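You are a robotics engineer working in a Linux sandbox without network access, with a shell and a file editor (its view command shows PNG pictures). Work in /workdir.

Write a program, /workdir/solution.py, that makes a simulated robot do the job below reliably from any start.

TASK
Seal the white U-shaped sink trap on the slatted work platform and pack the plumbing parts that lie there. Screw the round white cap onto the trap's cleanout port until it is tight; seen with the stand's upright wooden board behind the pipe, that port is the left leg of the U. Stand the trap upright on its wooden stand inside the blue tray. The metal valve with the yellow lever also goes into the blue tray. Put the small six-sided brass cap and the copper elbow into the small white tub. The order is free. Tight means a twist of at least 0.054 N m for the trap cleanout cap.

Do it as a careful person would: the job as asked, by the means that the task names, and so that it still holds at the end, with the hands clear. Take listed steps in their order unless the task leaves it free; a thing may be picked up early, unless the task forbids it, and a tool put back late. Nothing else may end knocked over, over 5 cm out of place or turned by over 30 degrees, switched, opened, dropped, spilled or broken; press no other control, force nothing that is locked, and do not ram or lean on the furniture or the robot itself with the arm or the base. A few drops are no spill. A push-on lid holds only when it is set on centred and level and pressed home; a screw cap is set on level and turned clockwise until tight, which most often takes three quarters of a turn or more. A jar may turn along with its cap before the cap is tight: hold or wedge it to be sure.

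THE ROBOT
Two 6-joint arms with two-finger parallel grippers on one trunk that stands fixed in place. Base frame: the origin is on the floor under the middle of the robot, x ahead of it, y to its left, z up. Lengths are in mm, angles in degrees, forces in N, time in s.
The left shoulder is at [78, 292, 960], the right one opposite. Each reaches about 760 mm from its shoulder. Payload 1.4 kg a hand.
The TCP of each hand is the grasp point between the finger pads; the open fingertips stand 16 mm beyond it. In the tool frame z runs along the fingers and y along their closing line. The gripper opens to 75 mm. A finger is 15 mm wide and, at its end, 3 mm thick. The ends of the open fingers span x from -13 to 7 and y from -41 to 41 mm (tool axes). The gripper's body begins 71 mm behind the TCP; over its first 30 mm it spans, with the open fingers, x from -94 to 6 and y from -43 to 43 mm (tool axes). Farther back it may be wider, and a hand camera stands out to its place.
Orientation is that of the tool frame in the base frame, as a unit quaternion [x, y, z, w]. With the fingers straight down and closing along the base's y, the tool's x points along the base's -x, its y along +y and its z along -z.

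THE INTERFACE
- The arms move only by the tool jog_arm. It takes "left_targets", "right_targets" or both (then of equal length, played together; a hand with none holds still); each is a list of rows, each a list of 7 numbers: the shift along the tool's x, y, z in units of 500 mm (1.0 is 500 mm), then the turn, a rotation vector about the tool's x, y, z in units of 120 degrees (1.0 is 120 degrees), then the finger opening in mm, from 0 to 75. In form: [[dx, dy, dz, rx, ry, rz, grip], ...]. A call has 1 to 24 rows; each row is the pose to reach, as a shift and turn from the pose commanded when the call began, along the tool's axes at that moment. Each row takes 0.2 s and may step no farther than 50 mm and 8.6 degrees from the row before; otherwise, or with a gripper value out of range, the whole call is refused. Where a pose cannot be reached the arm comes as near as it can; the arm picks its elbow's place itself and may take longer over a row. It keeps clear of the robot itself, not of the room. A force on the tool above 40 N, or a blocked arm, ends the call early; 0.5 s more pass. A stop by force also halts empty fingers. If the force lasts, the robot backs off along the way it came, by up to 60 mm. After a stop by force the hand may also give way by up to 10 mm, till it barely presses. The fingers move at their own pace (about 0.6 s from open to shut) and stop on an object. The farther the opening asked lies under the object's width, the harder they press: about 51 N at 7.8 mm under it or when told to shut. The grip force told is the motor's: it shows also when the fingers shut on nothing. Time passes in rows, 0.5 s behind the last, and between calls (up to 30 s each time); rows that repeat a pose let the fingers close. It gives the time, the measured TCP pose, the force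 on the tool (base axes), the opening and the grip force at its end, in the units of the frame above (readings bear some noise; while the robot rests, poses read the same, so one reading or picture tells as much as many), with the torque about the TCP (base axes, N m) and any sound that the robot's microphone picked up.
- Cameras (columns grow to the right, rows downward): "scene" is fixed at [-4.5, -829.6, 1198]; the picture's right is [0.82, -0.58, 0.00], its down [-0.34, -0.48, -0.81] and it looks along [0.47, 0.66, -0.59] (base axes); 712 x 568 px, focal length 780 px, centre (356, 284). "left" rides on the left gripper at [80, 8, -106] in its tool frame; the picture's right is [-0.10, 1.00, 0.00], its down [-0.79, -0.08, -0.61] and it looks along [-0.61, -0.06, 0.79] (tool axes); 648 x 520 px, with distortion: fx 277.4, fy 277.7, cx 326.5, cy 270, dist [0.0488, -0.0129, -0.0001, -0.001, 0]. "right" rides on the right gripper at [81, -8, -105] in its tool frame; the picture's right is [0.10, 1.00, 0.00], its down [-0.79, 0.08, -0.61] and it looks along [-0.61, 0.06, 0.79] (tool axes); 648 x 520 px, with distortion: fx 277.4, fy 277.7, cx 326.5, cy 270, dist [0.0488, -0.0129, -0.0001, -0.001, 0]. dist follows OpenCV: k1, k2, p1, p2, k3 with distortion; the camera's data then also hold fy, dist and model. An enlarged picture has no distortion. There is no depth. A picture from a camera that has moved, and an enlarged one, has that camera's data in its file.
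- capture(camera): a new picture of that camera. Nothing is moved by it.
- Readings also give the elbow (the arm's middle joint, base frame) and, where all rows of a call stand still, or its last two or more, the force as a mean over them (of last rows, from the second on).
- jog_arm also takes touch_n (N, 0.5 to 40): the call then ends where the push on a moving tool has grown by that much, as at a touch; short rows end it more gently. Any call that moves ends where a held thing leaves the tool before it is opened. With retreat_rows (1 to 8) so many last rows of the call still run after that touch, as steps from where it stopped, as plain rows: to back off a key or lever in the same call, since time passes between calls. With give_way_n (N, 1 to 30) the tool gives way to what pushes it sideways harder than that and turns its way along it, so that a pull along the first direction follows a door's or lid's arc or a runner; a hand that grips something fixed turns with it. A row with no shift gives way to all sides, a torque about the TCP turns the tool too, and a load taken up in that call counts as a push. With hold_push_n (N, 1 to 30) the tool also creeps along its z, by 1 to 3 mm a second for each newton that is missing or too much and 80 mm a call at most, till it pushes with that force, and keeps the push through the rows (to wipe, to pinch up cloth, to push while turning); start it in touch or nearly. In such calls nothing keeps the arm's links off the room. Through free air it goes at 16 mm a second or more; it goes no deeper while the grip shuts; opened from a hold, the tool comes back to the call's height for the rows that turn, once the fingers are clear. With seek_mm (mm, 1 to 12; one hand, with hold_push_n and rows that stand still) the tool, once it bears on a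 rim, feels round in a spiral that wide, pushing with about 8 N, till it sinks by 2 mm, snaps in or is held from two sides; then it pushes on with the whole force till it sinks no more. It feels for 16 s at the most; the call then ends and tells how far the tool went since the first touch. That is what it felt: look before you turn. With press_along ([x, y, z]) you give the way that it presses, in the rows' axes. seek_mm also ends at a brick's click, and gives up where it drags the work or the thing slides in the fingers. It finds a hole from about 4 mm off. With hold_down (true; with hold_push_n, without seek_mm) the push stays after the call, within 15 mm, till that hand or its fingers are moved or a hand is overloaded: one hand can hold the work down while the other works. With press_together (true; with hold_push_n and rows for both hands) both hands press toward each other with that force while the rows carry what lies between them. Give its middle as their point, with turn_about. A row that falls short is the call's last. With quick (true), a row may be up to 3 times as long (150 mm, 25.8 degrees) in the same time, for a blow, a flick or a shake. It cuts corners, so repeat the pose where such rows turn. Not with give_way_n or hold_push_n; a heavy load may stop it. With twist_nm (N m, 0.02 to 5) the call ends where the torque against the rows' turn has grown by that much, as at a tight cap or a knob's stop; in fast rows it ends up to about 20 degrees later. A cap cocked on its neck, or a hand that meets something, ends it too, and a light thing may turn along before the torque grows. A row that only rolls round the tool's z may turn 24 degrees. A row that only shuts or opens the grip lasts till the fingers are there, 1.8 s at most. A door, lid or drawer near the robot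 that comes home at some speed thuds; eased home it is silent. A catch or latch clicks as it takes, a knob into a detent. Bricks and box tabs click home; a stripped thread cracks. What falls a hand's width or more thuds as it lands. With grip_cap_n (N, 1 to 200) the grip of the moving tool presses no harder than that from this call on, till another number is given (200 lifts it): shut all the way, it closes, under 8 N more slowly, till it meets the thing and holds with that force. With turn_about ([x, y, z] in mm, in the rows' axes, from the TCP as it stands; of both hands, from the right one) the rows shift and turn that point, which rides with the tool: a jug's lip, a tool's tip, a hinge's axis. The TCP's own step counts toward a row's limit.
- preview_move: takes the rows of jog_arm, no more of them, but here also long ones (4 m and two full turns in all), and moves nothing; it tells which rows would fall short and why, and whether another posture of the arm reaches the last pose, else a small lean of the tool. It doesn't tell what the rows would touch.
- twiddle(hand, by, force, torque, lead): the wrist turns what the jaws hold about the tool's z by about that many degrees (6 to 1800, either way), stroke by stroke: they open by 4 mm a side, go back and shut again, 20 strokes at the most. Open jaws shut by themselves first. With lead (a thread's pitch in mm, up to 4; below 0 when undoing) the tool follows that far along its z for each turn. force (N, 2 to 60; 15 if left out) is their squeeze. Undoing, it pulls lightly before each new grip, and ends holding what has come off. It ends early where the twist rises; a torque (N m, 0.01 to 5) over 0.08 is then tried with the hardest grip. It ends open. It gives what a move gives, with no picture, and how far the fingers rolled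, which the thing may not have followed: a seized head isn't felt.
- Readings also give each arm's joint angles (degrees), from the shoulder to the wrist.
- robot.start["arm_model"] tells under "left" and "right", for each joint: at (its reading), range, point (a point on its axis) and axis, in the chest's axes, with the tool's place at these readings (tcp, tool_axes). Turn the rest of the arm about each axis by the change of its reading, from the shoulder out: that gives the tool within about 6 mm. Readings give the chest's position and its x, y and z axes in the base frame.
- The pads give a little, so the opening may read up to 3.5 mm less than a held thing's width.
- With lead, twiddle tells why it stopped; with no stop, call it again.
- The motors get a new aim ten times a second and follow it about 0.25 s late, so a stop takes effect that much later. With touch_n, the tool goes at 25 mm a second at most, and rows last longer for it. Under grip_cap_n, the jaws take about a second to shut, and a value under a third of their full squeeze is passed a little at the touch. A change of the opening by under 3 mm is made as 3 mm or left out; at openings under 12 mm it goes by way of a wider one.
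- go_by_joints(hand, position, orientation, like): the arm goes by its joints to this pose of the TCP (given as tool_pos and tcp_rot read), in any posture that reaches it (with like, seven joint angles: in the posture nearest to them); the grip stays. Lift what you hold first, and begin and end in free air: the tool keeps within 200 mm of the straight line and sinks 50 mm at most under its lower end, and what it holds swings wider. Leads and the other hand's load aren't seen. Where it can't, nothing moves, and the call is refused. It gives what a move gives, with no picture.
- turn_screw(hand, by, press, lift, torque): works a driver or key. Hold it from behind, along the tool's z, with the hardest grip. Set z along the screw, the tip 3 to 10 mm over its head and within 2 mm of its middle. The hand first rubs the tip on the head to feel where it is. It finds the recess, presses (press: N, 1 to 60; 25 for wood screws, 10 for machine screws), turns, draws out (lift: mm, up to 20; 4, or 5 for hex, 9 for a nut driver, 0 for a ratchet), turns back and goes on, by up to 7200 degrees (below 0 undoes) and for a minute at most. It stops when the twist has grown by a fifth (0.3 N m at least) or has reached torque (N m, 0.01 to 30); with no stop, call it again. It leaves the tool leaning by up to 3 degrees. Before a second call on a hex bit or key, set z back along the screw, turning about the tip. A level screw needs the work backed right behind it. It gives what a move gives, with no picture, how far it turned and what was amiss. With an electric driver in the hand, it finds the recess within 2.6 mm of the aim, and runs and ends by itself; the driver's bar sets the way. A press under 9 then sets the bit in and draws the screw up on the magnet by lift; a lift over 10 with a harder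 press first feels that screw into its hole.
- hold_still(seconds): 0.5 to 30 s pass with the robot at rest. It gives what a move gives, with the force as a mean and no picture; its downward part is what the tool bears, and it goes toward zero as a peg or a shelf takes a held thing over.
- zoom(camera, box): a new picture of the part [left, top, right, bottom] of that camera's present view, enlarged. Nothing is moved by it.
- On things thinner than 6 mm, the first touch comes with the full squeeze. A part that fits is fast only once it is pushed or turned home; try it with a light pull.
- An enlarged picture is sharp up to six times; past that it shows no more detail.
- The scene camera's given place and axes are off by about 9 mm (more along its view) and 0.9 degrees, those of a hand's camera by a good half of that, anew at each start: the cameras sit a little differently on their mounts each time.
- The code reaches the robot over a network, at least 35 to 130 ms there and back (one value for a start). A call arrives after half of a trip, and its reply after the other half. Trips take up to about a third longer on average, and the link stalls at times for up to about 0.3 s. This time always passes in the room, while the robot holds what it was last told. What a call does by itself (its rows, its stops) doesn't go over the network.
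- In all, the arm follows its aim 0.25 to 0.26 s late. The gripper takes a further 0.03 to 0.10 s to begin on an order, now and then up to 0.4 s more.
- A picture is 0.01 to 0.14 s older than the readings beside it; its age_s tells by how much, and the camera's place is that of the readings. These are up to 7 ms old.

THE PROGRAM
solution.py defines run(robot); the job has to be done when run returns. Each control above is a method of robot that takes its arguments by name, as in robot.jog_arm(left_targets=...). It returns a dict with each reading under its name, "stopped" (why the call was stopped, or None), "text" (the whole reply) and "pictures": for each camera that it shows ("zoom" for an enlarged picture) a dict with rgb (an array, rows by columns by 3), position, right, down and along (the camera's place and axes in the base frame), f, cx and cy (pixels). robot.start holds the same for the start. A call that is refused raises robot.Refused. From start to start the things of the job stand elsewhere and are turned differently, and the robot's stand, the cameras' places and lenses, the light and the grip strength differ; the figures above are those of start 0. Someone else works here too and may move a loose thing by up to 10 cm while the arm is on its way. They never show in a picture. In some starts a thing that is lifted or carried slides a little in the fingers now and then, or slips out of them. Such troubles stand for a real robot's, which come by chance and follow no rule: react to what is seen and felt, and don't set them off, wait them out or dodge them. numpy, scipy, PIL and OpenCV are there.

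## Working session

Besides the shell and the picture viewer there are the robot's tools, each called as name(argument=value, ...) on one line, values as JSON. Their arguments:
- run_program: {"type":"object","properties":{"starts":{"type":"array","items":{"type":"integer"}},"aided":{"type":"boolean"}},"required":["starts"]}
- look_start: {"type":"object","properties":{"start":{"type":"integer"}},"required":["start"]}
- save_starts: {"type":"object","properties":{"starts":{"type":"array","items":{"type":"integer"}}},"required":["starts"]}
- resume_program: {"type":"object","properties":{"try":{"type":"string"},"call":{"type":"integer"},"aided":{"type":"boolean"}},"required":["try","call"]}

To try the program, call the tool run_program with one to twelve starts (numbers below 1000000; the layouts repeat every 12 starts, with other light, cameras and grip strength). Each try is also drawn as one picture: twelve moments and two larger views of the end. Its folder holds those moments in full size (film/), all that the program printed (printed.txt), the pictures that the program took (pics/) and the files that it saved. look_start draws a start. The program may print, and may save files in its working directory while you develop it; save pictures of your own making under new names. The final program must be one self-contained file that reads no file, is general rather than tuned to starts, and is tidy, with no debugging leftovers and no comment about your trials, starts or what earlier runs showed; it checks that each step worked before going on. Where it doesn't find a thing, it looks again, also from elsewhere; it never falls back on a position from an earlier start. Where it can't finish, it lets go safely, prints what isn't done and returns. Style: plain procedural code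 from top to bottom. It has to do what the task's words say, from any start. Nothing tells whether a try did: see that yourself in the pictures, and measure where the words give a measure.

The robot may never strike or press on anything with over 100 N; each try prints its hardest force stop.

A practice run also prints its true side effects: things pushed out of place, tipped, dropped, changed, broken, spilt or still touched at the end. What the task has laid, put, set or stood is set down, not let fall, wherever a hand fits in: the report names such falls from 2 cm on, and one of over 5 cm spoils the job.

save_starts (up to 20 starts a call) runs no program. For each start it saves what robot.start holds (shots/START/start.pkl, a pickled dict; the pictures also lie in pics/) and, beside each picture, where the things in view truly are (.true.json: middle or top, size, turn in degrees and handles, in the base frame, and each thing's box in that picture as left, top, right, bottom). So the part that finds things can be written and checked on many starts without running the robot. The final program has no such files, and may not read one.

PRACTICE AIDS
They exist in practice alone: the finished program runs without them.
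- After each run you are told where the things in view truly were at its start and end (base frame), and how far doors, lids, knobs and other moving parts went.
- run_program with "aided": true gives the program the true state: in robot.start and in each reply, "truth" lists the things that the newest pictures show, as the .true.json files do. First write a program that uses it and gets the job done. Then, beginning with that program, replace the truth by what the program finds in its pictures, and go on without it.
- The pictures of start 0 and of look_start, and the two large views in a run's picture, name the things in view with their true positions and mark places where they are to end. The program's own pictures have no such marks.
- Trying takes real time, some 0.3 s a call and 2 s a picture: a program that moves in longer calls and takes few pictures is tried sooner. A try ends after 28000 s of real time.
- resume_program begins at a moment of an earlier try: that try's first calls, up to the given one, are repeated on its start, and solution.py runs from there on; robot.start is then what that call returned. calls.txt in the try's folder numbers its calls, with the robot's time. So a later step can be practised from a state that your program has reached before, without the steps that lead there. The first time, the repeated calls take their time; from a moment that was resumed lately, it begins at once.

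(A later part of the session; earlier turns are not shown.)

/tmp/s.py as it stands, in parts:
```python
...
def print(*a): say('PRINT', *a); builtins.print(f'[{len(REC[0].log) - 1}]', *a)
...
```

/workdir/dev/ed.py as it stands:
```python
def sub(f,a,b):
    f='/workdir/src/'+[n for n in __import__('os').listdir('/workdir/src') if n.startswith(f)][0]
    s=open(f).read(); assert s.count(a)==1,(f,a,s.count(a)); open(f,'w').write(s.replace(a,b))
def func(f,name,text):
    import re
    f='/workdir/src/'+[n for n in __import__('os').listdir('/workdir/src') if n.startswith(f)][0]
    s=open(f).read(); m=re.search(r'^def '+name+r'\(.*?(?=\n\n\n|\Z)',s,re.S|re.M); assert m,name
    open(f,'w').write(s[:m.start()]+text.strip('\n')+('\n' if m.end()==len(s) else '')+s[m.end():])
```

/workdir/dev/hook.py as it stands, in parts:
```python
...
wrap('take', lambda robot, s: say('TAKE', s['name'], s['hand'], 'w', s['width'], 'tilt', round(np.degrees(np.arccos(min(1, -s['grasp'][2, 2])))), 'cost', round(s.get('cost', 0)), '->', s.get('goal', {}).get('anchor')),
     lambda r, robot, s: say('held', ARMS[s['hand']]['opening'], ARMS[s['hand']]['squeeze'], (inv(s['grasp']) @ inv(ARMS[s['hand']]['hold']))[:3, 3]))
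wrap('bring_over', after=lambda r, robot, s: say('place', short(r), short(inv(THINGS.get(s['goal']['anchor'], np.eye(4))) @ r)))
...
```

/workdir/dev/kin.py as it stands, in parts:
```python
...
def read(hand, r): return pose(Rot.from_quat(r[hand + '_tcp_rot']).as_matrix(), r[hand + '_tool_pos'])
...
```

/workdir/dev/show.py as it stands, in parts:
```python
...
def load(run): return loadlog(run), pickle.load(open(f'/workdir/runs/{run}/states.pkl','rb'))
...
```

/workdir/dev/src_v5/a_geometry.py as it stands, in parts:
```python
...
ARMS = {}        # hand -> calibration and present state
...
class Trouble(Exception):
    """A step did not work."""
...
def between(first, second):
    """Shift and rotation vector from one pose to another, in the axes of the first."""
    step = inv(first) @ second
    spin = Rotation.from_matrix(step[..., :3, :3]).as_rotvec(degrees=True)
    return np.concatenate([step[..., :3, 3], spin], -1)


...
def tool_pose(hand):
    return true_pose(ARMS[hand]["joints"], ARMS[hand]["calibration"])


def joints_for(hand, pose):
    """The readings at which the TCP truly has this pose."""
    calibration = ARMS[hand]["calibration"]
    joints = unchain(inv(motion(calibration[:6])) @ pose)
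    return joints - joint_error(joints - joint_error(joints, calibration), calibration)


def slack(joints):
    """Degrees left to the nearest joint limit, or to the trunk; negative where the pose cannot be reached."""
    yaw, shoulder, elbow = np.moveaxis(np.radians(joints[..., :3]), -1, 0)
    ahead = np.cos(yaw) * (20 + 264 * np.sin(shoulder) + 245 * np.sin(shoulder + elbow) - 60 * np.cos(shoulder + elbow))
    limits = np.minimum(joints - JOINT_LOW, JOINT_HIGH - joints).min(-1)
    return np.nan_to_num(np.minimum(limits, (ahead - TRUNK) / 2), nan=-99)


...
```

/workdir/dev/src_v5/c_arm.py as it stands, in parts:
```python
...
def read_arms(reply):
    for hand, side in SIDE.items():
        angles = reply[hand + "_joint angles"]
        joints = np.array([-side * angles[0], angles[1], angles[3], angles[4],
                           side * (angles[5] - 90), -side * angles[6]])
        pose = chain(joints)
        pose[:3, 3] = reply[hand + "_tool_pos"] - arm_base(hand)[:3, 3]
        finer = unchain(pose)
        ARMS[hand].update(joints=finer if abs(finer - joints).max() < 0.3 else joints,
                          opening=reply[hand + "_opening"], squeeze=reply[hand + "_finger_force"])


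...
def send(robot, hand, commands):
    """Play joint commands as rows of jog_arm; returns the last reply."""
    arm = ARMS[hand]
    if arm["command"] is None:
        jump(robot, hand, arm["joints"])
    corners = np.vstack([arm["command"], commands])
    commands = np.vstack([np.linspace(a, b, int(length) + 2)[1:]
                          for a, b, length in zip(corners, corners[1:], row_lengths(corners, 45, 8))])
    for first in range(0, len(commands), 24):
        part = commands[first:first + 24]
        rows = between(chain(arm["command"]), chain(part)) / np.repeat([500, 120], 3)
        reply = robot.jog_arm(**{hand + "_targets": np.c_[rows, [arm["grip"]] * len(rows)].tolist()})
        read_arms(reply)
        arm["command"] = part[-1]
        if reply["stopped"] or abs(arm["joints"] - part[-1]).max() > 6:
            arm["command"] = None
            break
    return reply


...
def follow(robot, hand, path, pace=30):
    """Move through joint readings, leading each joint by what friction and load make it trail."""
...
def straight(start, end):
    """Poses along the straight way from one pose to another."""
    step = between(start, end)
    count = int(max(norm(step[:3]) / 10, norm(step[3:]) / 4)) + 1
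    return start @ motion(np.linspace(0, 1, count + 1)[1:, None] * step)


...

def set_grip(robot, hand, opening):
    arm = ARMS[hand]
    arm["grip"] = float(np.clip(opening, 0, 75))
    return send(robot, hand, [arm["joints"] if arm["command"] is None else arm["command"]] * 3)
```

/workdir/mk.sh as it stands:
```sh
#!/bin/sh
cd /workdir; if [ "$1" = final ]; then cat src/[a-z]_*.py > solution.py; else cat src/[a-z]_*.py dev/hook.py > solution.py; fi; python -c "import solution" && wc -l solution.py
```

```bash
cd /workdir
cat src/b_vision.py; awk 'length>120' src/*.py
```

```text
# ---------------------------------------------------------------- pictures

def sample(image, pixels):
    flat = pixels.reshape(-1, 2).astype(np.float32)
    table = np.zeros((len(flat) // 512 + 1, 512, 2), np.float32)
    table.reshape(-1, 2)[:len(flat)] = flat
    values = cv2.remap(image, table, None, cv2.INTER_LINEAR).reshape(-1, *image.shape[2:])
    return values[:len(flat)].reshape(pixels.shape[:-1] + image.shape[2:])


def project(view, pose, points):
    """Pixels of points whose frame has this pose in the camera's axes."""
    local = apply(pose, points)
    return local[..., :2] / np.maximum(local[..., 2:], 5) * view["focal"] + view["centre"]


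def paint(image, view, pose, parts, value, rim=0):
    """Fill the silhouettes of convex parts."""
    for corners in parts:
        if apply(pose, corners)[:, 2].min() > 5:
            hull = cv2.convexHull(project(view, pose, corners).round().astype(np.int32))
            cv2.fillConvexPoly(image, hull, value)
            if rim:
                cv2.polylines(image, [hull], True, value, 2 * rim)


def make_view(picture):
    """The undistorted picture with the images that edges are sought in."""
    focal = np.array([picture["f"], picture.get("fy", picture["f"])])
    centre = np.array([picture["cx"], picture["cy"]])
    lens = np.array([[focal[0], 0, centre[0]], [0, focal[1], centre[1]], [0, 0, 1]])
    distortion = np.array(picture.get("dist", np.zeros(5)), float)
    rgb = np.asarray(picture["rgb"], np.float32)
    valid = cv2.undistort(np.ones(rgb.shape[:2], np.float32), lens, distortion)
    rgb = cv2.GaussianBlur(cv2.undistort(rgb, lens, distortion), (0, 0), 0.6)
    warmth = rgb[..., 0] - 0.7 * rgb[..., 2]
    return dict(focal=focal, centre=centre, tone=np.log(rgb + 4), dark=-np.log(rgb.mean(2) + 10),
                warmth=warmth / max(np.percentile(warmth, 90), 10),
                clear=cv2.erode(valid, np.ones((7, 7), np.uint8), borderValue=0).round())


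def contrast(image, pixels, normals, gap=0.8):
    """Step across an edge: signed in a grey image, its size in a colour image."""
    step = sample(image, pixels - gap * normals) - sample(image, pixels + gap * normals)
    return step if image.ndim == 2 else norm(step, axis=-1)


def edge_pixels(view, pose, points, directions):
    pixels = project(view, pose, points)
    along = unit(project(view, pose, points + 0.1 * directions) - pixels)
    return pixels, along[..., ::-1] * [-1, 1]


def nearest_edges(image, pixels, normals, reach, faint):
    """How far along each normal the picture's edge lies, and whether there is one."""
    steps = np.linspace(-1, 1, 25)
    strength = contrast(image, pixels[:, None] + (reach[:, None] * steps)[..., None] * normals[:, None],
                        normals[:, None])
    rows = np.arange(len(pixels))
    peak = (strength[:, 1:-1] >= strength[:, :-2]) & (strength[:, 1:-1] > strength[:, 2:])
    merit = np.minimum(strength, 3 * faint + 0.2 * strength) * np.exp(-steps ** 2)
    best = np.where(peak, merit[:, 1:-1], -9).argmax(1) + 1
    before, top, after = (strength[rows, best + k] for k in (-1, 0, 1))
    fine = np.clip(0.5 * (before - after) / np.minimum(before - 2 * top + after, -1e-6), -1, 1)
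    return reach * (steps[best] + fine / 12), peak.any(1) & (top > faint)


def fit_edges(view, image, faint, model, placing, state, prior, reaches, noise):
    """Adjust a state till the model's edges lie on the picture's.

    placing(state) is the model's pose in the camera's axes, model(pose) its edges, and prior the
    expected state with its information matrix. Returns the state, its information, and the offset
    in pixels of each edge point in view (9 where no edge is found).
    """
    expected, information = prior
    known, offsets = information, np.zeros(0)
    for reach in reaches:
        pose = placing(state)
        points, directions = model(pose)
        pixels, normals = edge_pixels(view, pose, points, directions)
        seen = sample(view["clear"], pixels) > 0.99
        if seen.sum() < 8:
            return state, information, np.zeros(0)
        points, pixels, normals = points[seen], pixels[seen], normals[seen]
        reach = np.clip(reach * view["focal"][0] / apply(pose, points)[:, 2], 2.5, 24)
        offsets, found = nearest_edges(image, pixels, normals, reach, faint)
        targets = pixels + offsets[:, None] * normals
        for _ in range(3):
            probes = state + np.vstack([0 * state, 1e-3 * np.eye(len(state))])
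            misses = ((project(view, placing(probes), points) - targets) * normals).sum(-1)
            slopes = (misses[1:] - misses[0]) / 1e-3
            weighted = slopes * found / (noise * (1 + (misses[0] / (0.35 * reach)) ** 2)) ** 2
            known = weighted @ slopes.T + information
            state = state - np.linalg.solve(known, weighted @ misses[0] + information @ (state - expected))
        offsets = np.where(found, abs(misses[0]), 9)
    return state, known, offsets


def prior_of(expected, spread):
    return np.asarray(expected, float), np.diag(1 / np.square(spread))


# ---------------------------------------------------------------- calibration

def finger_edges(opening):
    points, directions = [], []
    for side in (-1, 1):
        corners = ((FINGER_OUTLINE + [0, opening / 2, 0]) * [1, side, 1])[::side]
        for start, end in zip(corners, corners[1:]):
            for share in np.linspace(0.15, 0.85, int(norm(end - start) / 3) + 1):
                points.append(start + share * (end - start))
                directions.append(unit(end - start))
    return np.array(points), np.array(directions)


def calibrate_mount(hand, view):
    """Find where the camera sits on the gripper from the outline of the open fingers."""
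    arm = ARMS[hand]
    edges = finger_edges(arm["opening"])
    sideways = np.arange(-15, 15.1, 1.5)
    shifts = np.stack(grid(sideways, sideways, np.arange(-36, 36.1, 3), [0], [0], [0]), -1)

    def placing(state):
        return motion(state) @ inv(arm["mount"])

    normals = edge_pixels(view, placing(np.zeros(6)), *edges)[1]
    merit = np.clip(contrast(view["dark"], project(view, placing(shifts), edges[0]), normals, 2.5), -0.5, 0.5)
    state, _, offsets = fit_edges(view, view["dark"], 0.1, lambda pose: edges, placing, shifts[merit.mean(1).argmax()],
                                  prior_of(np.zeros(6), [4, 4, 10, 0.35, 0.35, 0.35]), (2, 1.5, 1, 1), 0.7)
    if (offsets < 0.7).sum() < 0.6 * len(edges[0]):
        raise Trouble(f"the {hand} fingers are not recognised in their picture")
    arm["mount"] = inv(placing(state))


def slat_edges(eye):
    """The slats' long edges that show well from the eye, directed so that the wood lies on the same side of each."""
    slat, side, angle = grid(SLATS, (-1, 1), np.radians(np.arange(-70, 70.1, 1.25)))
    x = slat + side * SLAT_HALF
    y = eye[1] + np.hypot(x - eye[0], eye[2]) * np.tan(angle)
    near = side * (eye[0] - x) > 0  # a rounded edge shows lower on the camera's side
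    keep = (abs(y) < PLATFORM_HALF[1] - 5) & (abs(x - eye[0]) < 3.2 * eye[2]) & ~(near & (abs(x) > SLATS[-1]))
    return np.stack([x, y, -1.0 - near], -1)[keep], np.outer(side, [0, 1, 0])[keep]


def search_platform(view, camera):
    """Rough camera pose over the slats, for a camera known to some degrees and a platform somewhere ahead."""
    slopes = np.stack([cv2.Sobel(view["warmth"], cv2.CV_32F, *order) for order in ((1, 0), (0, 1))], -1)
    size = norm(slopes, axis=-1) * view["clear"]
    rows, columns = np.nonzero(size > np.percentile(size, 90))
    pixels, across = np.stack([columns, rows], -1)[::4], unit(slopes[rows, columns])[::4]
    rays, beside, ahead = (np.c_[(p - view["centre"]) / view["focal"], np.ones(len(p))] @ camera[:3, :3].T
                           for p in (pixels, pixels + across[:, ::-1] * [-1, 1], pixels + across))
    planes = unit(np.cross(rays, beside))
    useful = (abs(planes[:, 1]) < 0.2) & (unit(rays)[:, 2] < -0.3)
    rays, rising = rays[useful], np.sign(((ahead - rays) * planes).sum(-1) * planes[:, 0])[useful]
    slat, side = grid(SLATS, (-1, 1))
    comb = np.exp(-0.5 * ((np.arange(-200, 201, 2)[:, None] - slat - side * SLAT_HALF) / 2.5) ** 2) @ -side
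    tilts = np.arange(-7, 7.1, 1.75)
    best = -np.inf, camera
    for spin in motion(np.stack(grid([0], [0], [0], tilts, tilts, np.arange(-7, 7.1, 0.875)), -1)):
        x = camera[0, 3] - camera[2, 3] * (rays @ spin[0, :3]) / (rays @ spin[2, :3])
        votes = np.correlate(np.bincount(np.clip(x / 2 + 176.5, 0, 352).astype(int), rising, 353)[1:-1], comb)
        if votes.max() > best[0]:
            place = camera[:3, 3] - [2 * votes.argmax() - 150, 0, 0]
            best = votes.max(), shift(*place) @ spin @ shift(*-camera[:3, 3]) @ camera
    return best[1]


def platform_middle(view, camera):
    """The x and y of the middle of the slats, for a camera that may be out by whole slats and along them."""
    xs, ys = (SLATS[1] - SLATS[0]) * np.arange(-5, 6), np.arange(-800, 801, 4)
    slat, y, side = grid(xs, ys, (-1, 1))
    pixels, normals = edge_pixels(view, inv(camera), np.stack([slat + side * SLAT_HALF, y, 0 * y - 1], -1),
                                  np.outer(side, [0, 1, 0]))
    steps = np.clip(contrast(view["warmth"], pixels, normals, 1.2), -0.1, 0.1) - 0.015
    votes = (steps * sample(view["clear"], pixels)).reshape(len(xs), len(ys), 2).sum(-1)
    votes = cv2.blur(votes, (PLATFORM_HALF[1] // 2 + 1, len(SLATS)), borderType=cv2.BORDER_CONSTANT)
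    i, j = np.unravel_index(votes.argmax(), votes.shape)
    return xs[i], ys[j]


def align(hand, view):
    """Match the picture to the slats, update the arm's calibration and set the view's camera pose."""
    arm, bare = ARMS[hand], dict(view, clear=view["clear"].copy())
    expected, doubt = arm["calibration"].copy(), arm["doubt"].copy()
    expected[18:] = doubt[18:] = doubt[:, 18:] = 0
    doubt[18:, 18:] = np.diag(CALIBRATION_SPREAD[18:] ** 2)
    doubt[:3, :3] += np.diag([0.1, 1, 0.1])

    def placing(state):
        return inv(true_pose(arm["joints"], state) @ arm["mount"])

    def fit(state, reaches=(14, 8, 4, 3)):
        state, known, offsets = fit_edges(bare, view["warmth"], 0.08, lambda pose: slat_edges(inv(pose)[:3, 3]),
                                          placing, state, (expected, inv(doubt)), reaches, 3)
        matched = (offsets < 0.8).sum()
        return state, known, matched * (matched > max(40, 0.45 * (offsets < 9).sum()))

    camera = inv(placing(expected))
    if arm["aligned"]:
        for name in THINGS.keys() - {arm["held"]}:
            paint(bare["clear"], view, inv(camera) @ THINGS[name], corners_of(name), 0, 2)
        draws = np.random.default_rng(0).normal(size=(1000, len(expected))) * np.linspace(0, 1.5, 1000)[:, None]
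        guesses = expected + draws @ np.linalg.cholesky(doubt).T
        points, directions = slat_edges(camera[:3, 3])
        pixels, normals = edge_pixels(view, inv(camera), points, directions)
        seen = np.flatnonzero(sample(bare["clear"], pixels) > 0.99)[::3]
        steps = contrast(view["warmth"], project(view, placing(guesses), points[seen]), normals[seen], 1.5)
        best = guesses[steps.clip(-0.2, 0.2).sum(1).argmax()]
        state, known, matched = max(fit(expected), fit(best, (4, 3, 2, 2)), key=lambda result: result[2])
    else:
        rough = search_platform(view, camera) @ inv(camera) @ motion(expected[:6])
        state, known, matched = fit(np.r_[between(np.eye(4), rough), expected[6:]])
        if matched:
            state[:2] -= platform_middle(view, inv(placing(state)))
            expected[1] = state[1]
            state, known, matched = fit(state)
    if matched:
        arm.update(calibration=state, doubt=inv(known), aligned=True)
    view.update(aligned=bool(matched), camera=tool_pose(hand) @ arm["mount"])


# ---------------------------------------------------------------- finding things

RARITY = dict(white=0, blue=0.7, yellow=1, copper=1)  # how surely a colour belongs to a thing


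def add_colours(hand, view):
    """How much each pixel looks like each material (0 to 1), judged against the platform's wood."""
    tint = view["tone"] - view["tone"][..., 1:2] * np.float32([1, 0, 1])
    slat, x, y = grid(SLATS, (-10, 0, 10), np.arange(-490, 491, 4))
    pixels = project(view, inv(view["camera"]), np.stack([slat + x, y, 0 * y], -1))
    wood, woods = sample(tint, pixels[sample(view["clear"], pixels) > 0.99]), ARMS[hand]["woods"]
    if len(wood) and view["aligned"]:
        woods.append(np.median(wood[np.argsort(wood[:, 0] - wood[:, 2])[len(wood) // 4:]], axis=0))
    if woods:
        usual, leeway = np.median(woods, axis=0), np.float32([0.03, 0.3, 0.03])
        tint -= np.clip(woods[-1], usual - leeway, usual + leeway)
    red, green, blue = cv2.split(cv2.GaussianBlur(tint, (0, 0), 0.8))
    cool = (blue - red) / 2
    view["colours"] = dict(
        white=ramp(cool, 0.05, 0.11) * ramp(cool, 0.33, 0.26) * ramp(green, -1.1, -0.7),
        blue=ramp(cool, 0.22, 0.34) * ramp(green, -2, -1.6),
        yellow=ramp(-blue - red, 0.04, 0.16) * ramp(-blue, 0.06, 0.16),
        copper=ramp(red + 0.4 * blue, 0.03, 0.09) * ramp(green, -1.6, -1.1))


def corners_of(name):
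    return [corners for corners, _ in SHAPES[name]["parts"]]


def add_edge_maps(view):
    """For each of eight level directions, how much an edge of that direction lies near each pixel."""
    right, down = (cv2.Sobel(view["tone"], cv2.CV_32F, *order, scale=0.25) for order in ((1, 0), (0, 1)))
    xx, xy, yy = (cv2.GaussianBlur(product.sum(2), (0, 0), 0.7) for product in (right ** 2, right * down, down ** 2))
    angle = 0.5 * np.arctan2(2 * xy, xx - yy)
    rows, columns = np.indices(angle.shape)
    offset = (columns - view["centre"][0]) * np.cos(angle) + (rows - view["centre"][1]) * np.sin(angle)
    planes = np.stack([np.cos(angle), np.sin(angle), -offset / view["focal"][0]], -1) @ view["camera"][:3, :3].T
    heading = np.arctan2(planes[..., 0], -planes[..., 1])
    strength = ramp(np.sqrt(np.hypot(xx - yy, 2 * xy)), 0.05, 0.16) * (1 - 0.5 * np.sin(heading) ** 60)
    width = 2 * int(np.clip(2.7 * view["focal"][0] / view["camera"][2, 3], 1, 4)) + 1
    spread = cv2.getStructuringElement(cv2.MORPH_ELLIPSE, (width, width))
    maps = [cv2.dilate((strength * np.cos(heading - k * np.pi / 8) ** 8).astype(np.float32), spread) for k in range(8)]
    view["edge maps"] = np.stack(maps, -1)


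def candidates(view, name, count, area):
    """Upright poses within an area (x range, y range) that best match the picture's edges and colours."""
    shape, cell = SHAPES[name], 3
    points, directions = outline(shape, np.array([1.0, 1, 5000]))
    keep = np.flatnonzero(abs(directions[:, 2]) < 0.5)
    keep = keep[::len(keep) // 80 + 1]
    points, directions = points[keep], directions[keep]
    heights, level = np.unique(5 * np.round(points[:, 2] / 5), return_inverse=True)
    radius = norm(points[:, :2], axis=1).max() + 8
    pad = int(radius / cell) + 2
    xs, ys = (np.arange(low - pad * cell, high + pad * cell, cell) for low, high in area)

    def layer(image, z):
        pixels = project(view, inv(view["camera"]), np.stack(grid(xs, ys, [z]), -1))
        clear = sample(view["clear"], pixels)[:, None]
        values = sample(image, pixels).reshape(len(pixels), -1) * clear + 0.4 * (1 - clear)
        return values.T.reshape(-1, len(xs), len(ys))

    colour = np.min([layer(view["colours"][shape["colour"]], z) for z in shape["band"]], axis=0)
    layers = np.vstack([layer(view["edge maps"], z) for z in heights] + [colour])
    windows = np.lib.stride_tricks.sliding_window_view((250 * layers).astype(np.uint8),
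                                                       (len(xs) - 2 * pad, len(ys) - 2 * pad), (1, 2))
    spots = np.stack(grid(*[np.linspace(-radius, radius, 13)] * 2, [np.mean(shape["band"])]), -1)
    spots = spots[norm(spots[:, :2], axis=1) <= radius]
    coloured = [planes for planes, part in zip(shape["planes"], shape["parts"]) if part[1] == shape["colour"]]
    body, near = (np.any([inside(planes, spots, margin) for planes in coloured], axis=0) for margin in (-1, 2))
    weights = body / body.sum() - RARITY[shape["colour"]] * ~near / (~near).sum()
    spots, weights = spots[weights != 0], weights[weights != 0].astype(np.float32)
    yaws = np.linspace(0, shape["repeat"], int(shape["repeat"] * radius / 380) + 1, endpoint=False)
    merits = []
    for yaw in yaws:
        i, j = (apply(turn("z", yaw), points)[:, :2] / cell + pad).round().astype(int).T
        heading = np.round((np.degrees(np.arctan2(directions[:, 1], directions[:, 0])) + yaw) / 22.5).astype(int)
        edges = windows[8 * level + heading % 8, i, j].sum(0, dtype=np.uint16) / len(i)
        i, j = (apply(turn("z", yaw), spots)[:, :2] / cell + pad).round().astype(int).T
        tint = np.tensordot(weights, windows[-1, i, j], 1) * (0.25 + RARITY[shape["colour"]])
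        merits.append((edges + tint) / 250)
    merits, poses = np.array(merits), []
    while len(poses) < count and merits.max() > 0.6:
        k, i, j = np.unravel_index(merits.argmax(), merits.shape)
        poses.append(shift(xs[i + pad], ys[j + pad], 0) @ turn("z", yaws[k]))
        alike = abs((yaws - yaws[k] + shape["repeat"] / 2) % shape["repeat"] - shape["repeat"] / 2) <= 25
        merits[alike, max(i - 3, 0):i + 4, max(j - 3, 0):j + 4] = 0
    return poses


def fit_thing(view, name, pose, spread, reaches, frame=None):
    """Fit a thing's pose, letting it move by about spread in the given frame (its own by default).

    Returns the pose, how well the picture bears it out (0 to 1), and the share of it that is in view.
    """
    shape = SHAPES[name]
    frame = pose if frame is None else frame

    def placing(state):
        return inv(view["camera"]) @ frame @ motion(state) @ inv(frame) @ pose

    def model(local):
        return outline(shape, inv(local)[:3, 3])

    likeness, rarity = view["colours"][shape["colour"]], RARITY[shape["colour"]]
    image = np.dstack([view["tone"] * (1 - 0.5 * rarity), likeness * (0.1 + 0.4 * rarity)])
    local = placing(fit_edges(view, image, 0.06, model, placing, np.zeros(6), prior_of(np.zeros(6), spread),
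                              reaches, 1.5)[0])
    pixels, normals = edge_pixels(view, local, *model(local))
    seen = sample(view["clear"], pixels) > 0.99
    area = np.zeros_like(view["clear"])
    for corners, colour in sorted(shape["parts"], key=lambda part: -norm(apply(local, part[0]).mean(0))):
        if colour != "hollow":
            paint(area, view, local, [corners], int(colour == shape["colour"]))
    if seen.sum() < 8 or not (area * view["clear"]).any():
        return pose, 0, 0
    pixels, normals = pixels[seen], normals[seen]
    across = np.max([contrast(image, pixels + step * normals, normals) for step in (-0.8, 0, 0.8)], axis=0)
    along = contrast(image, pixels, normals[:, ::-1] * [-1, 1])
    edges = ramp(across, 0.03, 0.12) * ramp(along / (across + 0.01), 0.65, 0.3)
    width = 2 * int(5 * view["focal"][0] / norm(local[:3, 3])) + 3
    ring = cv2.dilate(area, np.ones((width, width), np.uint8)) - area
    within, around = (np.average(likeness, weights=part * view["clear"] + 1e-9) for part in (area, ring))
    return view["camera"] @ local, edges.mean() * ramp(within - rarity * around, 0, 0.5 + 0.4 * rarity), seen.mean()
```

```bash
cd /workdir; cat > dev/loose.py <<'EOF'
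import sys,pickle,numpy as np
for run in sys.argv[1:]:
    log=pickle.load(open(run+'/log.pkl','rb')); rows=[]
    for i,(n,k,r) in enumerate(log):
        if not isinstance(r,dict): continue
        t={x['name']:x for x in r.get('truth') or [] if 'centre' in x}
        a,b=t.get('trap cleanout cap'),t.get('sink trap')
        if a and b and np.hypot(*(np.subtract(a['centre'],b['centre'])[:2]))<12 and a['centre'][2]-b['centre'][2]<84:
            rows.append((i,a['yaw']-b['yaw'],a['centre'][2]-b['centre'][2],b['yaw'],r.get('right_wrist_torque',[0,0,0])[2],r.get('left_wrist_torque',[0,0,0])[2]))
    rows=np.array(rows,float); rel=-np.degrees(np.unwrap(np.radians(rows[:,1]))); rel-=rel[0]; k=rel.argmax()
    first=np.flatnonzero(rel>rel[k]-3)[0]
    print(run[-7:],f'max turn {rel[k]:.0f} at call {rows[k,0]:.0f}, at end {rel[-1]:.0f} (call {rows[-1,0]:.0f}/{len(log)}), dz {rows[0,2]:.0f}->{rows[-1,2]:.0f}; torque z at stop',rows[first:first+4,4:].round(2).T.tolist())
EOF
python dev/loose.py runs/034_*
```

```text
start72 max turn 540 at call 258, at end 539 (call 280/281), dz 82->74; torque z at stop [[0.32, 0.0, 0.3, 0.0], [0.0, 0.0, 0.0, 0.0]]
start73 max turn 540 at call 227, at end 540 (call 261/262), dz 81->74; torque z at stop [[0.13, 0.0, 0.24, 0.0], [-0.03, 0.0, -0.01, 0.0]]
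start74 max turn 541 at call 206, at end 540 (call 255/256), dz 80->74; torque z at stop [[0.0, 0.0, 0.0, -0.04], [0.27, 0.0, 0.05, -0.06]]
start75 max turn 540 at call 186, at end 539 (call 224/225), dz 83->74; torque z at stop [[0.27, 0.0, 0.22, 0.0], [-0.01, 0.0, -0.02, 0.0]]
start76 max turn 541 at call 221, at end 541 (call 239/240), dz 80->74; torque z at stop [[0.21, 0.0, 0.07, 0.06], [0.01, 0.0, 0.03, 0.06]]
start77 max turn 540 at call 302, at end 540 (call 322/323), dz 82->74; torque z at stop [[0.2, 0.0, 0.1, 0.0], [-0.02, 0.0, 0.02, 0.03]]
start78 max turn 540 at call 220, at end 540 (call 258/259), dz 80->74; torque z at stop [[0.29, 0.0, 0.22, 0.0], [0.0, 0.0, 0.03, 0.0]]
start79 max turn 540 at call 258, at end 540 (call 301/303), dz 82->74; torque z at stop [[0.24, 0.0, 0.21, 0.0], [0.0, 0.0, -0.02, 0.0]]
start80 max turn 540 at call 192, at end 540 (call 240/241), dz 83->74; torque z at stop [[0.23, 0.0, 0.05, -0.01], [-0.02, 0.0, 0.04, 0.01]]
start81 max turn 540 at call 175, at end 539 (call 206/207), dz 83->74; torque z at stop [[0.24, 0.0, 0.28, 0.0], [-0.01, 0.0, -0.03, 0.0]]
start82 max turn 541 at call 236, at end 541 (call 267/268), dz 80->74; torque z at stop [[0.25, 0.0, 0.05, 0.05], [-0.05, 0.0, -0.01, -0.04]]
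start83 max turn 541 at call 207, at end 541 (call 244/245), dz 82->74; torque z at stop [[0.22, 0.0, 0.27, 0.0], [-0.05, 0.0, 0.0, 0.0]]
```

```bash
cd /workdir; ./mk.sh final; python -m pyflakes solution.py 2>&1 | head; python - <<'EOF'
import re,ast,collections
s=open('/workdir/solution.py').read(); t=ast.parse(s)
names=[n.name for n in t.body if isinstance(n,ast.FunctionDef)]+[x.id for n in t.body if isinstance(n,ast.Assign) for tg in n.targets for x in ast.walk(tg) if isinstance(x,ast.Name)]
print('unused', [n for n in names if len(re.findall(r'\b'+n+r'\b',s))<2])
for f in t.body:
    if isinstance(f,ast.FunctionDef):
        c=collections.Counter(x.id for x in ast.walk(f) if isinstance(x,ast.Name) and isinstance(x.ctx,ast.Load))
        un=[a.arg for a in f.args.args if not c[a.arg]]+[x.id for x in ast.walk(f) if isinstance(x,ast.Name) and isinstance(x.ctx,ast.Store) and not c[x.id] and x.id!='_']
        if un: print(f.name,un)
print([k for k in ('squeeze','heading','woods','doubt','unladen','choice') if s.count('"'+k+'"')<1])
print(len(re.findall('reply',s)))
EOF
grep -n "squeeze\|reply" solution.py; grep -n "#" solution.py | grep -v "# ----" | cut -c1-150
```

```text
1665 solution.py
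python3.13: No module named pyflakes
unused ['run']
['squeeze']
15
684:def read_arms(reply):
686:        angles = reply[hand + "_joint angles"]
690:        pose[:3, 3] = reply[hand + "_tool_pos"] - arm_base(hand)[:3, 3]
693:                          opening=reply[hand + "_opening"], squeeze=reply[hand + "_finger_force"])
730:    """Play joint commands as rows of jog_arm; returns the last reply."""
740:        reply = robot.jog_arm(**{hand + "_targets": np.c_[rows, [arm["grip"]] * len(rows)].tolist()})
741:        read_arms(reply)
743:        if reply["stopped"] or abs(arm["joints"] - part[-1]).max() > 6:
746:    return reply
770:    reply = send(robot, hand, commands)
774:        raise Trouble(f"the {hand} arm was stopped ({reply['stopped']})")
775:    return reply
791:        reply = follow(robot, hand, path, pace)
795:    return reply
16:ARMS = {}        # hand -> calibration and present state
17:THINGS = {}      # name -> pose where it was last seen
18:CHECKED = set()  # things whose pose a later picture has borne out
19:UPSET = set()    # things that were gripped but not set down, and so may have fallen over
20:SCREWING = {}    # the cap's pose on the trap, how far it is turned, and whether it is tight
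215:PORT_X, PORT_Z = -7.5, 130  # mouth of the cleanout port on the trap
216:FLOOR = 3                   # height of the containers' floors
229:# One finger in the tool's axes, y counted from its pad.
254:TRUNK = 158  # the forearm's end has to stay this far ahead of the arm's base
256:# An arm's calibration: pose of its base, joint offsets, sag under gravity, and present play.
462:    near = side * (eye[0] - x) > 0  # a rounded edge shows lower on the camera's side
547:RARITY = dict(white=0, blue=0.7, yellow=1, copper=1)  # how surely a colour belongs to a thing
674:FRICTION_LAG = np.array([0.2, 0.8, 0.3, 0.3, 0.35, 0.3])  # how far each joint trails
675:STIFFNESS = np.array([80, 80, 80, 10, 10, 10])            # of the joints, in N m per radian
676:EMPTY = 15                                                # fingers that shut farther than this hold nothing
677:PLATFORM_GUESS = np.array([500, 0, 500])                  # in the base frame, where the search begins
760:    unfolding = abs(np.diff(fine[:, 2])) * ramp(fine[1:, 2], 55, 35)  # done fast, it swings a stretched arm
807:MAP_HALF = np.array([360, 660])   # of the obstacle map, which has a cell for each mm
808:PINCH, STRETCH = 8, 13            # how far beyond the TCP things are taken: as a rule, and at the edge of reach
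810:FALLS = np.array([0, 8, 16, 30])  # things are let go above the floor only where the hand has no room
812:RELAY_COST = 60                   # of setting a thing down on the way and taking it anew
1061:LIKELY, SURE = 0.6, 0.85  # how good a match has to be in a thing's last place, and in a new one
1063:LYING = [8, 8, 0.8, 0.6, 0.6, 8]  # how freely a thing's pose is fitted while it lies on the platform
1212:            pose, quality = locate(view, name, True, [pose])  # anew, apart from the larger things just noted
1224:HIGH = 200  # height of the TCP at which the empty hand clears everything
1451:    GRASPS[step["name"]]["costs"][step["choice"]] += 20  # should this fail, other grasps get their turn
1464:THREAD_TOP, THREAD_TURN = 6, 540  # the thread takes the cap this far over the rim and draws it down in this turn
1465:PRESS = 7                         # keeps the trap from turning along till the twist is well over what is asked
```

```bash
cd /workdir; cat > /tmp/e.py <<'EOF'
exec(open('/workdir/dev/ed.py').read())
sub('c','''        ARMS[hand].update(joints=finer if abs(finer - joints).max() < 0.3 else joints,
                          opening=reply[hand + "_opening"], squeeze=reply[hand + "_finger_force"])
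''','''        ARMS[hand].update(joints=finer if abs(finer - joints).max() < 0.3 else joints, opening=reply[hand + "_opening"])
''')
sub('c','''jog_arm; returns the last reply."""''','''jog_arm; returns why they ended early, if they did."""''')
sub('c','''            arm["command"] = None
            break
    return reply
''','''            arm["command"] = None
            return reply["stopped"] or "it stays far from its command"
''')
sub('c','''    reply = send(robot, hand, commands)
''','''    stop = send(robot, hand, commands)
''')
sub('c','''    if arm["command"] is None:
        raise Trouble(f"the {hand} arm was stopped ({reply['stopped']})")
    return reply
''','''    if stop:
        raise Trouble(f"the {hand} arm is held up ({stop})")
''')
sub('c','''        reply = follow(robot, hand, path, pace)
''','''        follow(robot, hand, path, pace)
''')
sub('c','''            break
    return reply


def set_grip''','''            break


def set_grip''')
sub('c','''    return send(robot, hand, [arm["joints"]''','''    send(robot, hand, [arm["joints"]''')
EOF
python /tmp/e.py; sed -i "s/ARMS\[s\['hand'\]\]\['squeeze'\], //" dev/hook.py; awk 'length>120' src/*.py; sed -n 12,22p src/c_arm.py; sed -n 55,130p src/c_arm.py; grep -n "= follow\|= move\|= set_grip\|return follow\|return move\|return set_grip" src/*.py; ./mk.sh final
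```

```text
def read_arms(reply):
    for hand, side in SIDE.items():
        angles = reply[hand + "_joint angles"]
        joints = np.array([-side * angles[0], angles[1], angles[3], angles[4],
                           side * (angles[5] - 90), -side * angles[6]])
        pose = chain(joints)
        pose[:3, 3] = reply[hand + "_tool_pos"] - arm_base(hand)[:3, 3]
        finer = unchain(pose)
        ARMS[hand].update(joints=finer if abs(finer - joints).max() < 0.3 else joints, opening=reply[hand + "_opening"])
    return np.maximum(norm(steps[:, :3], axis=1) / pace, norm(steps[:, 3:], axis=1) / spin)


def send(robot, hand, commands):
    """Play joint commands as rows of jog_arm; returns why they ended early, if they did."""
    arm = ARMS[hand]
    if arm["command"] is None:
        jump(robot, hand, arm["joints"])
    corners = np.vstack([arm["command"], commands])
    commands = np.vstack([np.linspace(a, b, int(length) + 2)[1:]
                          for a, b, length in zip(corners, corners[1:], row_lengths(corners, 45, 8))])
    for first in range(0, len(commands), 24):
        part = commands[first:first + 24]
        rows = between(chain(arm["command"]), chain(part)) / np.repeat([500, 120], 3)
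        reply = robot.jog_arm(**{hand + "_targets": np.c_[rows, [arm["grip"]] * len(rows)].tolist()})
        read_arms(reply)
        arm["command"] = part[-1]
        if reply["stopped"] or abs(arm["joints"] - part[-1]).max() > 6:
            arm["command"] = None
            return reply["stopped"] or "it stays far from its command"


def sag(joints):
    """Degrees by which the joints give way to each newton that hangs on the TCP."""
    levers = np.degrees(chain(joints + 0.01 * np.eye(6))[:, 2, 3] - chain(joints)[2, 3]) / 10
    return np.degrees(levers / STIFFNESS)


def follow(robot, hand, path, pace=30):
    """Move through joint readings, leading each joint by what friction and load make it trail."""
    arm = ARMS[hand]
    corners = np.vstack([arm["joints"], path])
    fine = np.vstack([corners[0]] + [np.linspace(a, b, 5)[1:] for a, b in zip(corners, corners[1:])])
    unfolding = abs(np.diff(fine[:, 2])) * ramp(fine[1:, 2], 55, 35)  # done fast, it swings a stretched arm
    travelled = np.r_[0, np.cumsum(np.maximum(row_lengths(fine, pace, 6), 12 * unfolding / pace) + 1e-6)]
    share = np.linspace(0, 1, int(1.4 * travelled[-1]) + 4)[1:]
    share = np.sin(np.pi / 2 * share) ** 1.5
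    commands, anchor = [], arm["joints"]
    for joints in np.stack([np.interp(share * travelled[-1], travelled, angles) for angles in fine.T], -1):
        moving = abs(joints - anchor) > 0.04
        arm["heading"] = np.where(moving, np.sign(joints - anchor), arm["heading"])
        anchor = np.where(moving, joints, anchor)
        commands.append(joints + arm["heading"] * FRICTION_LAG + arm["load"] * sag(joints))
    stop = send(robot, hand, commands)
    if arm["held"] and arm["opening"] < EMPTY:
        raise Trouble(f"the {arm['held']} has slipped out")
    if stop:
        raise Trouble(f"the {hand} arm is held up ({stop})")


def straight(start, end):
    """Poses along the straight way from one pose to another."""
    step = between(start, end)
    count = int(max(norm(step[:3]) / 10, norm(step[3:]) / 4)) + 1
    return start @ motion(np.linspace(0, 1, count + 1)[1:, None] * step)


def move(robot, hand, pose, pace=20, tolerance=3.0, free=True):
    """Move the TCP straight to a pose, and correct till it is there."""
    for _ in range(5):
        path = joints_for(hand, straight(tool_pose(hand), pose))
        if slack(path).min() < -1:
            raise Trouble(f"the {hand} arm cannot reach")
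        follow(robot, hand, path, pace)
        miss = between(tool_pose(hand), pose)
        if norm(miss[:3]) + 1.5 * norm(miss[3:]) < tolerance or not free:
            break


def set_grip(robot, hand, opening):
    arm = ARMS[hand]
    arm["grip"] = float(np.clip(opening, 0, 75))
    send(robot, hand, [arm["joints"] if arm["command"] is None else arm["command"]] * 3)
1661 solution.py
```

```bash
cd /workdir; grep -n "tolerance" src/*.py | cut -c1-140; grep -n " move(" src/*.py | cut -c1-150; cat > /tmp/e.py <<'EOF'
exec(open('/workdir/dev/ed.py').read())
func('c','move','''
def move(robot, hand, pose, pace, free=True):
    """Move the TCP straight to a pose; where it is free of all touch, correct till it is there."""
    for _ in range(5 if free else 1):
        path = joints_for(hand, straight(tool_pose(hand), pose))
        if slack(path).min() < -1:
            raise Trouble(f"the {hand} arm cannot reach")
        follow(robot, hand, path, pace)
        miss = between(tool_pose(hand), pose)
        if norm(miss[:3]) + 1.5 * norm(miss[3:]) < 3:
            break
''')
EOF
python /tmp/e.py; ./mk.sh final; cp -r src dev/src_v6
```

```text
src/c_arm.py:112:def move(robot, hand, pose, pace=20, tolerance=3.0, free=True):
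src/c_arm.py:120:        if norm(miss[:3]) + 1.5 * norm(miss[3:]) < tolerance or not free:
src/c_arm.py:112:def move(robot, hand, pose, pace=20, tolerance=3.0, free=True):
src/f_task.py:161:    move(robot, hand, shift(0, 0, 35) @ THINGS[name] @ grasp, 15)
src/f_task.py:162:    move(robot, hand, THINGS[name] @ grasp, 8)
src/f_task.py:216:        move(robot, hand, shift(0, 0, -8) @ above, 8)
src/f_task.py:218:            move(robot, hand, shift(0, 0, height) @ target, 8, free=False)
src/f_task.py:224:        move(robot, hand, above, 10, free=False)
src/f_task.py:236:    move(robot, step["hand"], shift(0, 0, 20) @ now, 8, free=False)
src/f_task.py:287:            move(robot, hand, THINGS["trap"] @ shift(*([0, 0, height] - drift)) @ place @ inv(arm["hold"]), 3,
src/f_task.py:295:        move(robot, hand, shift(0, 0, 30) @ tool_pose(hand), 5, free=False)
src/f_task.py:383:            move(robot, hand, shift(0, 0, 25) @ tool_pose(hand), 8, free=False)
1661 solution.py
```

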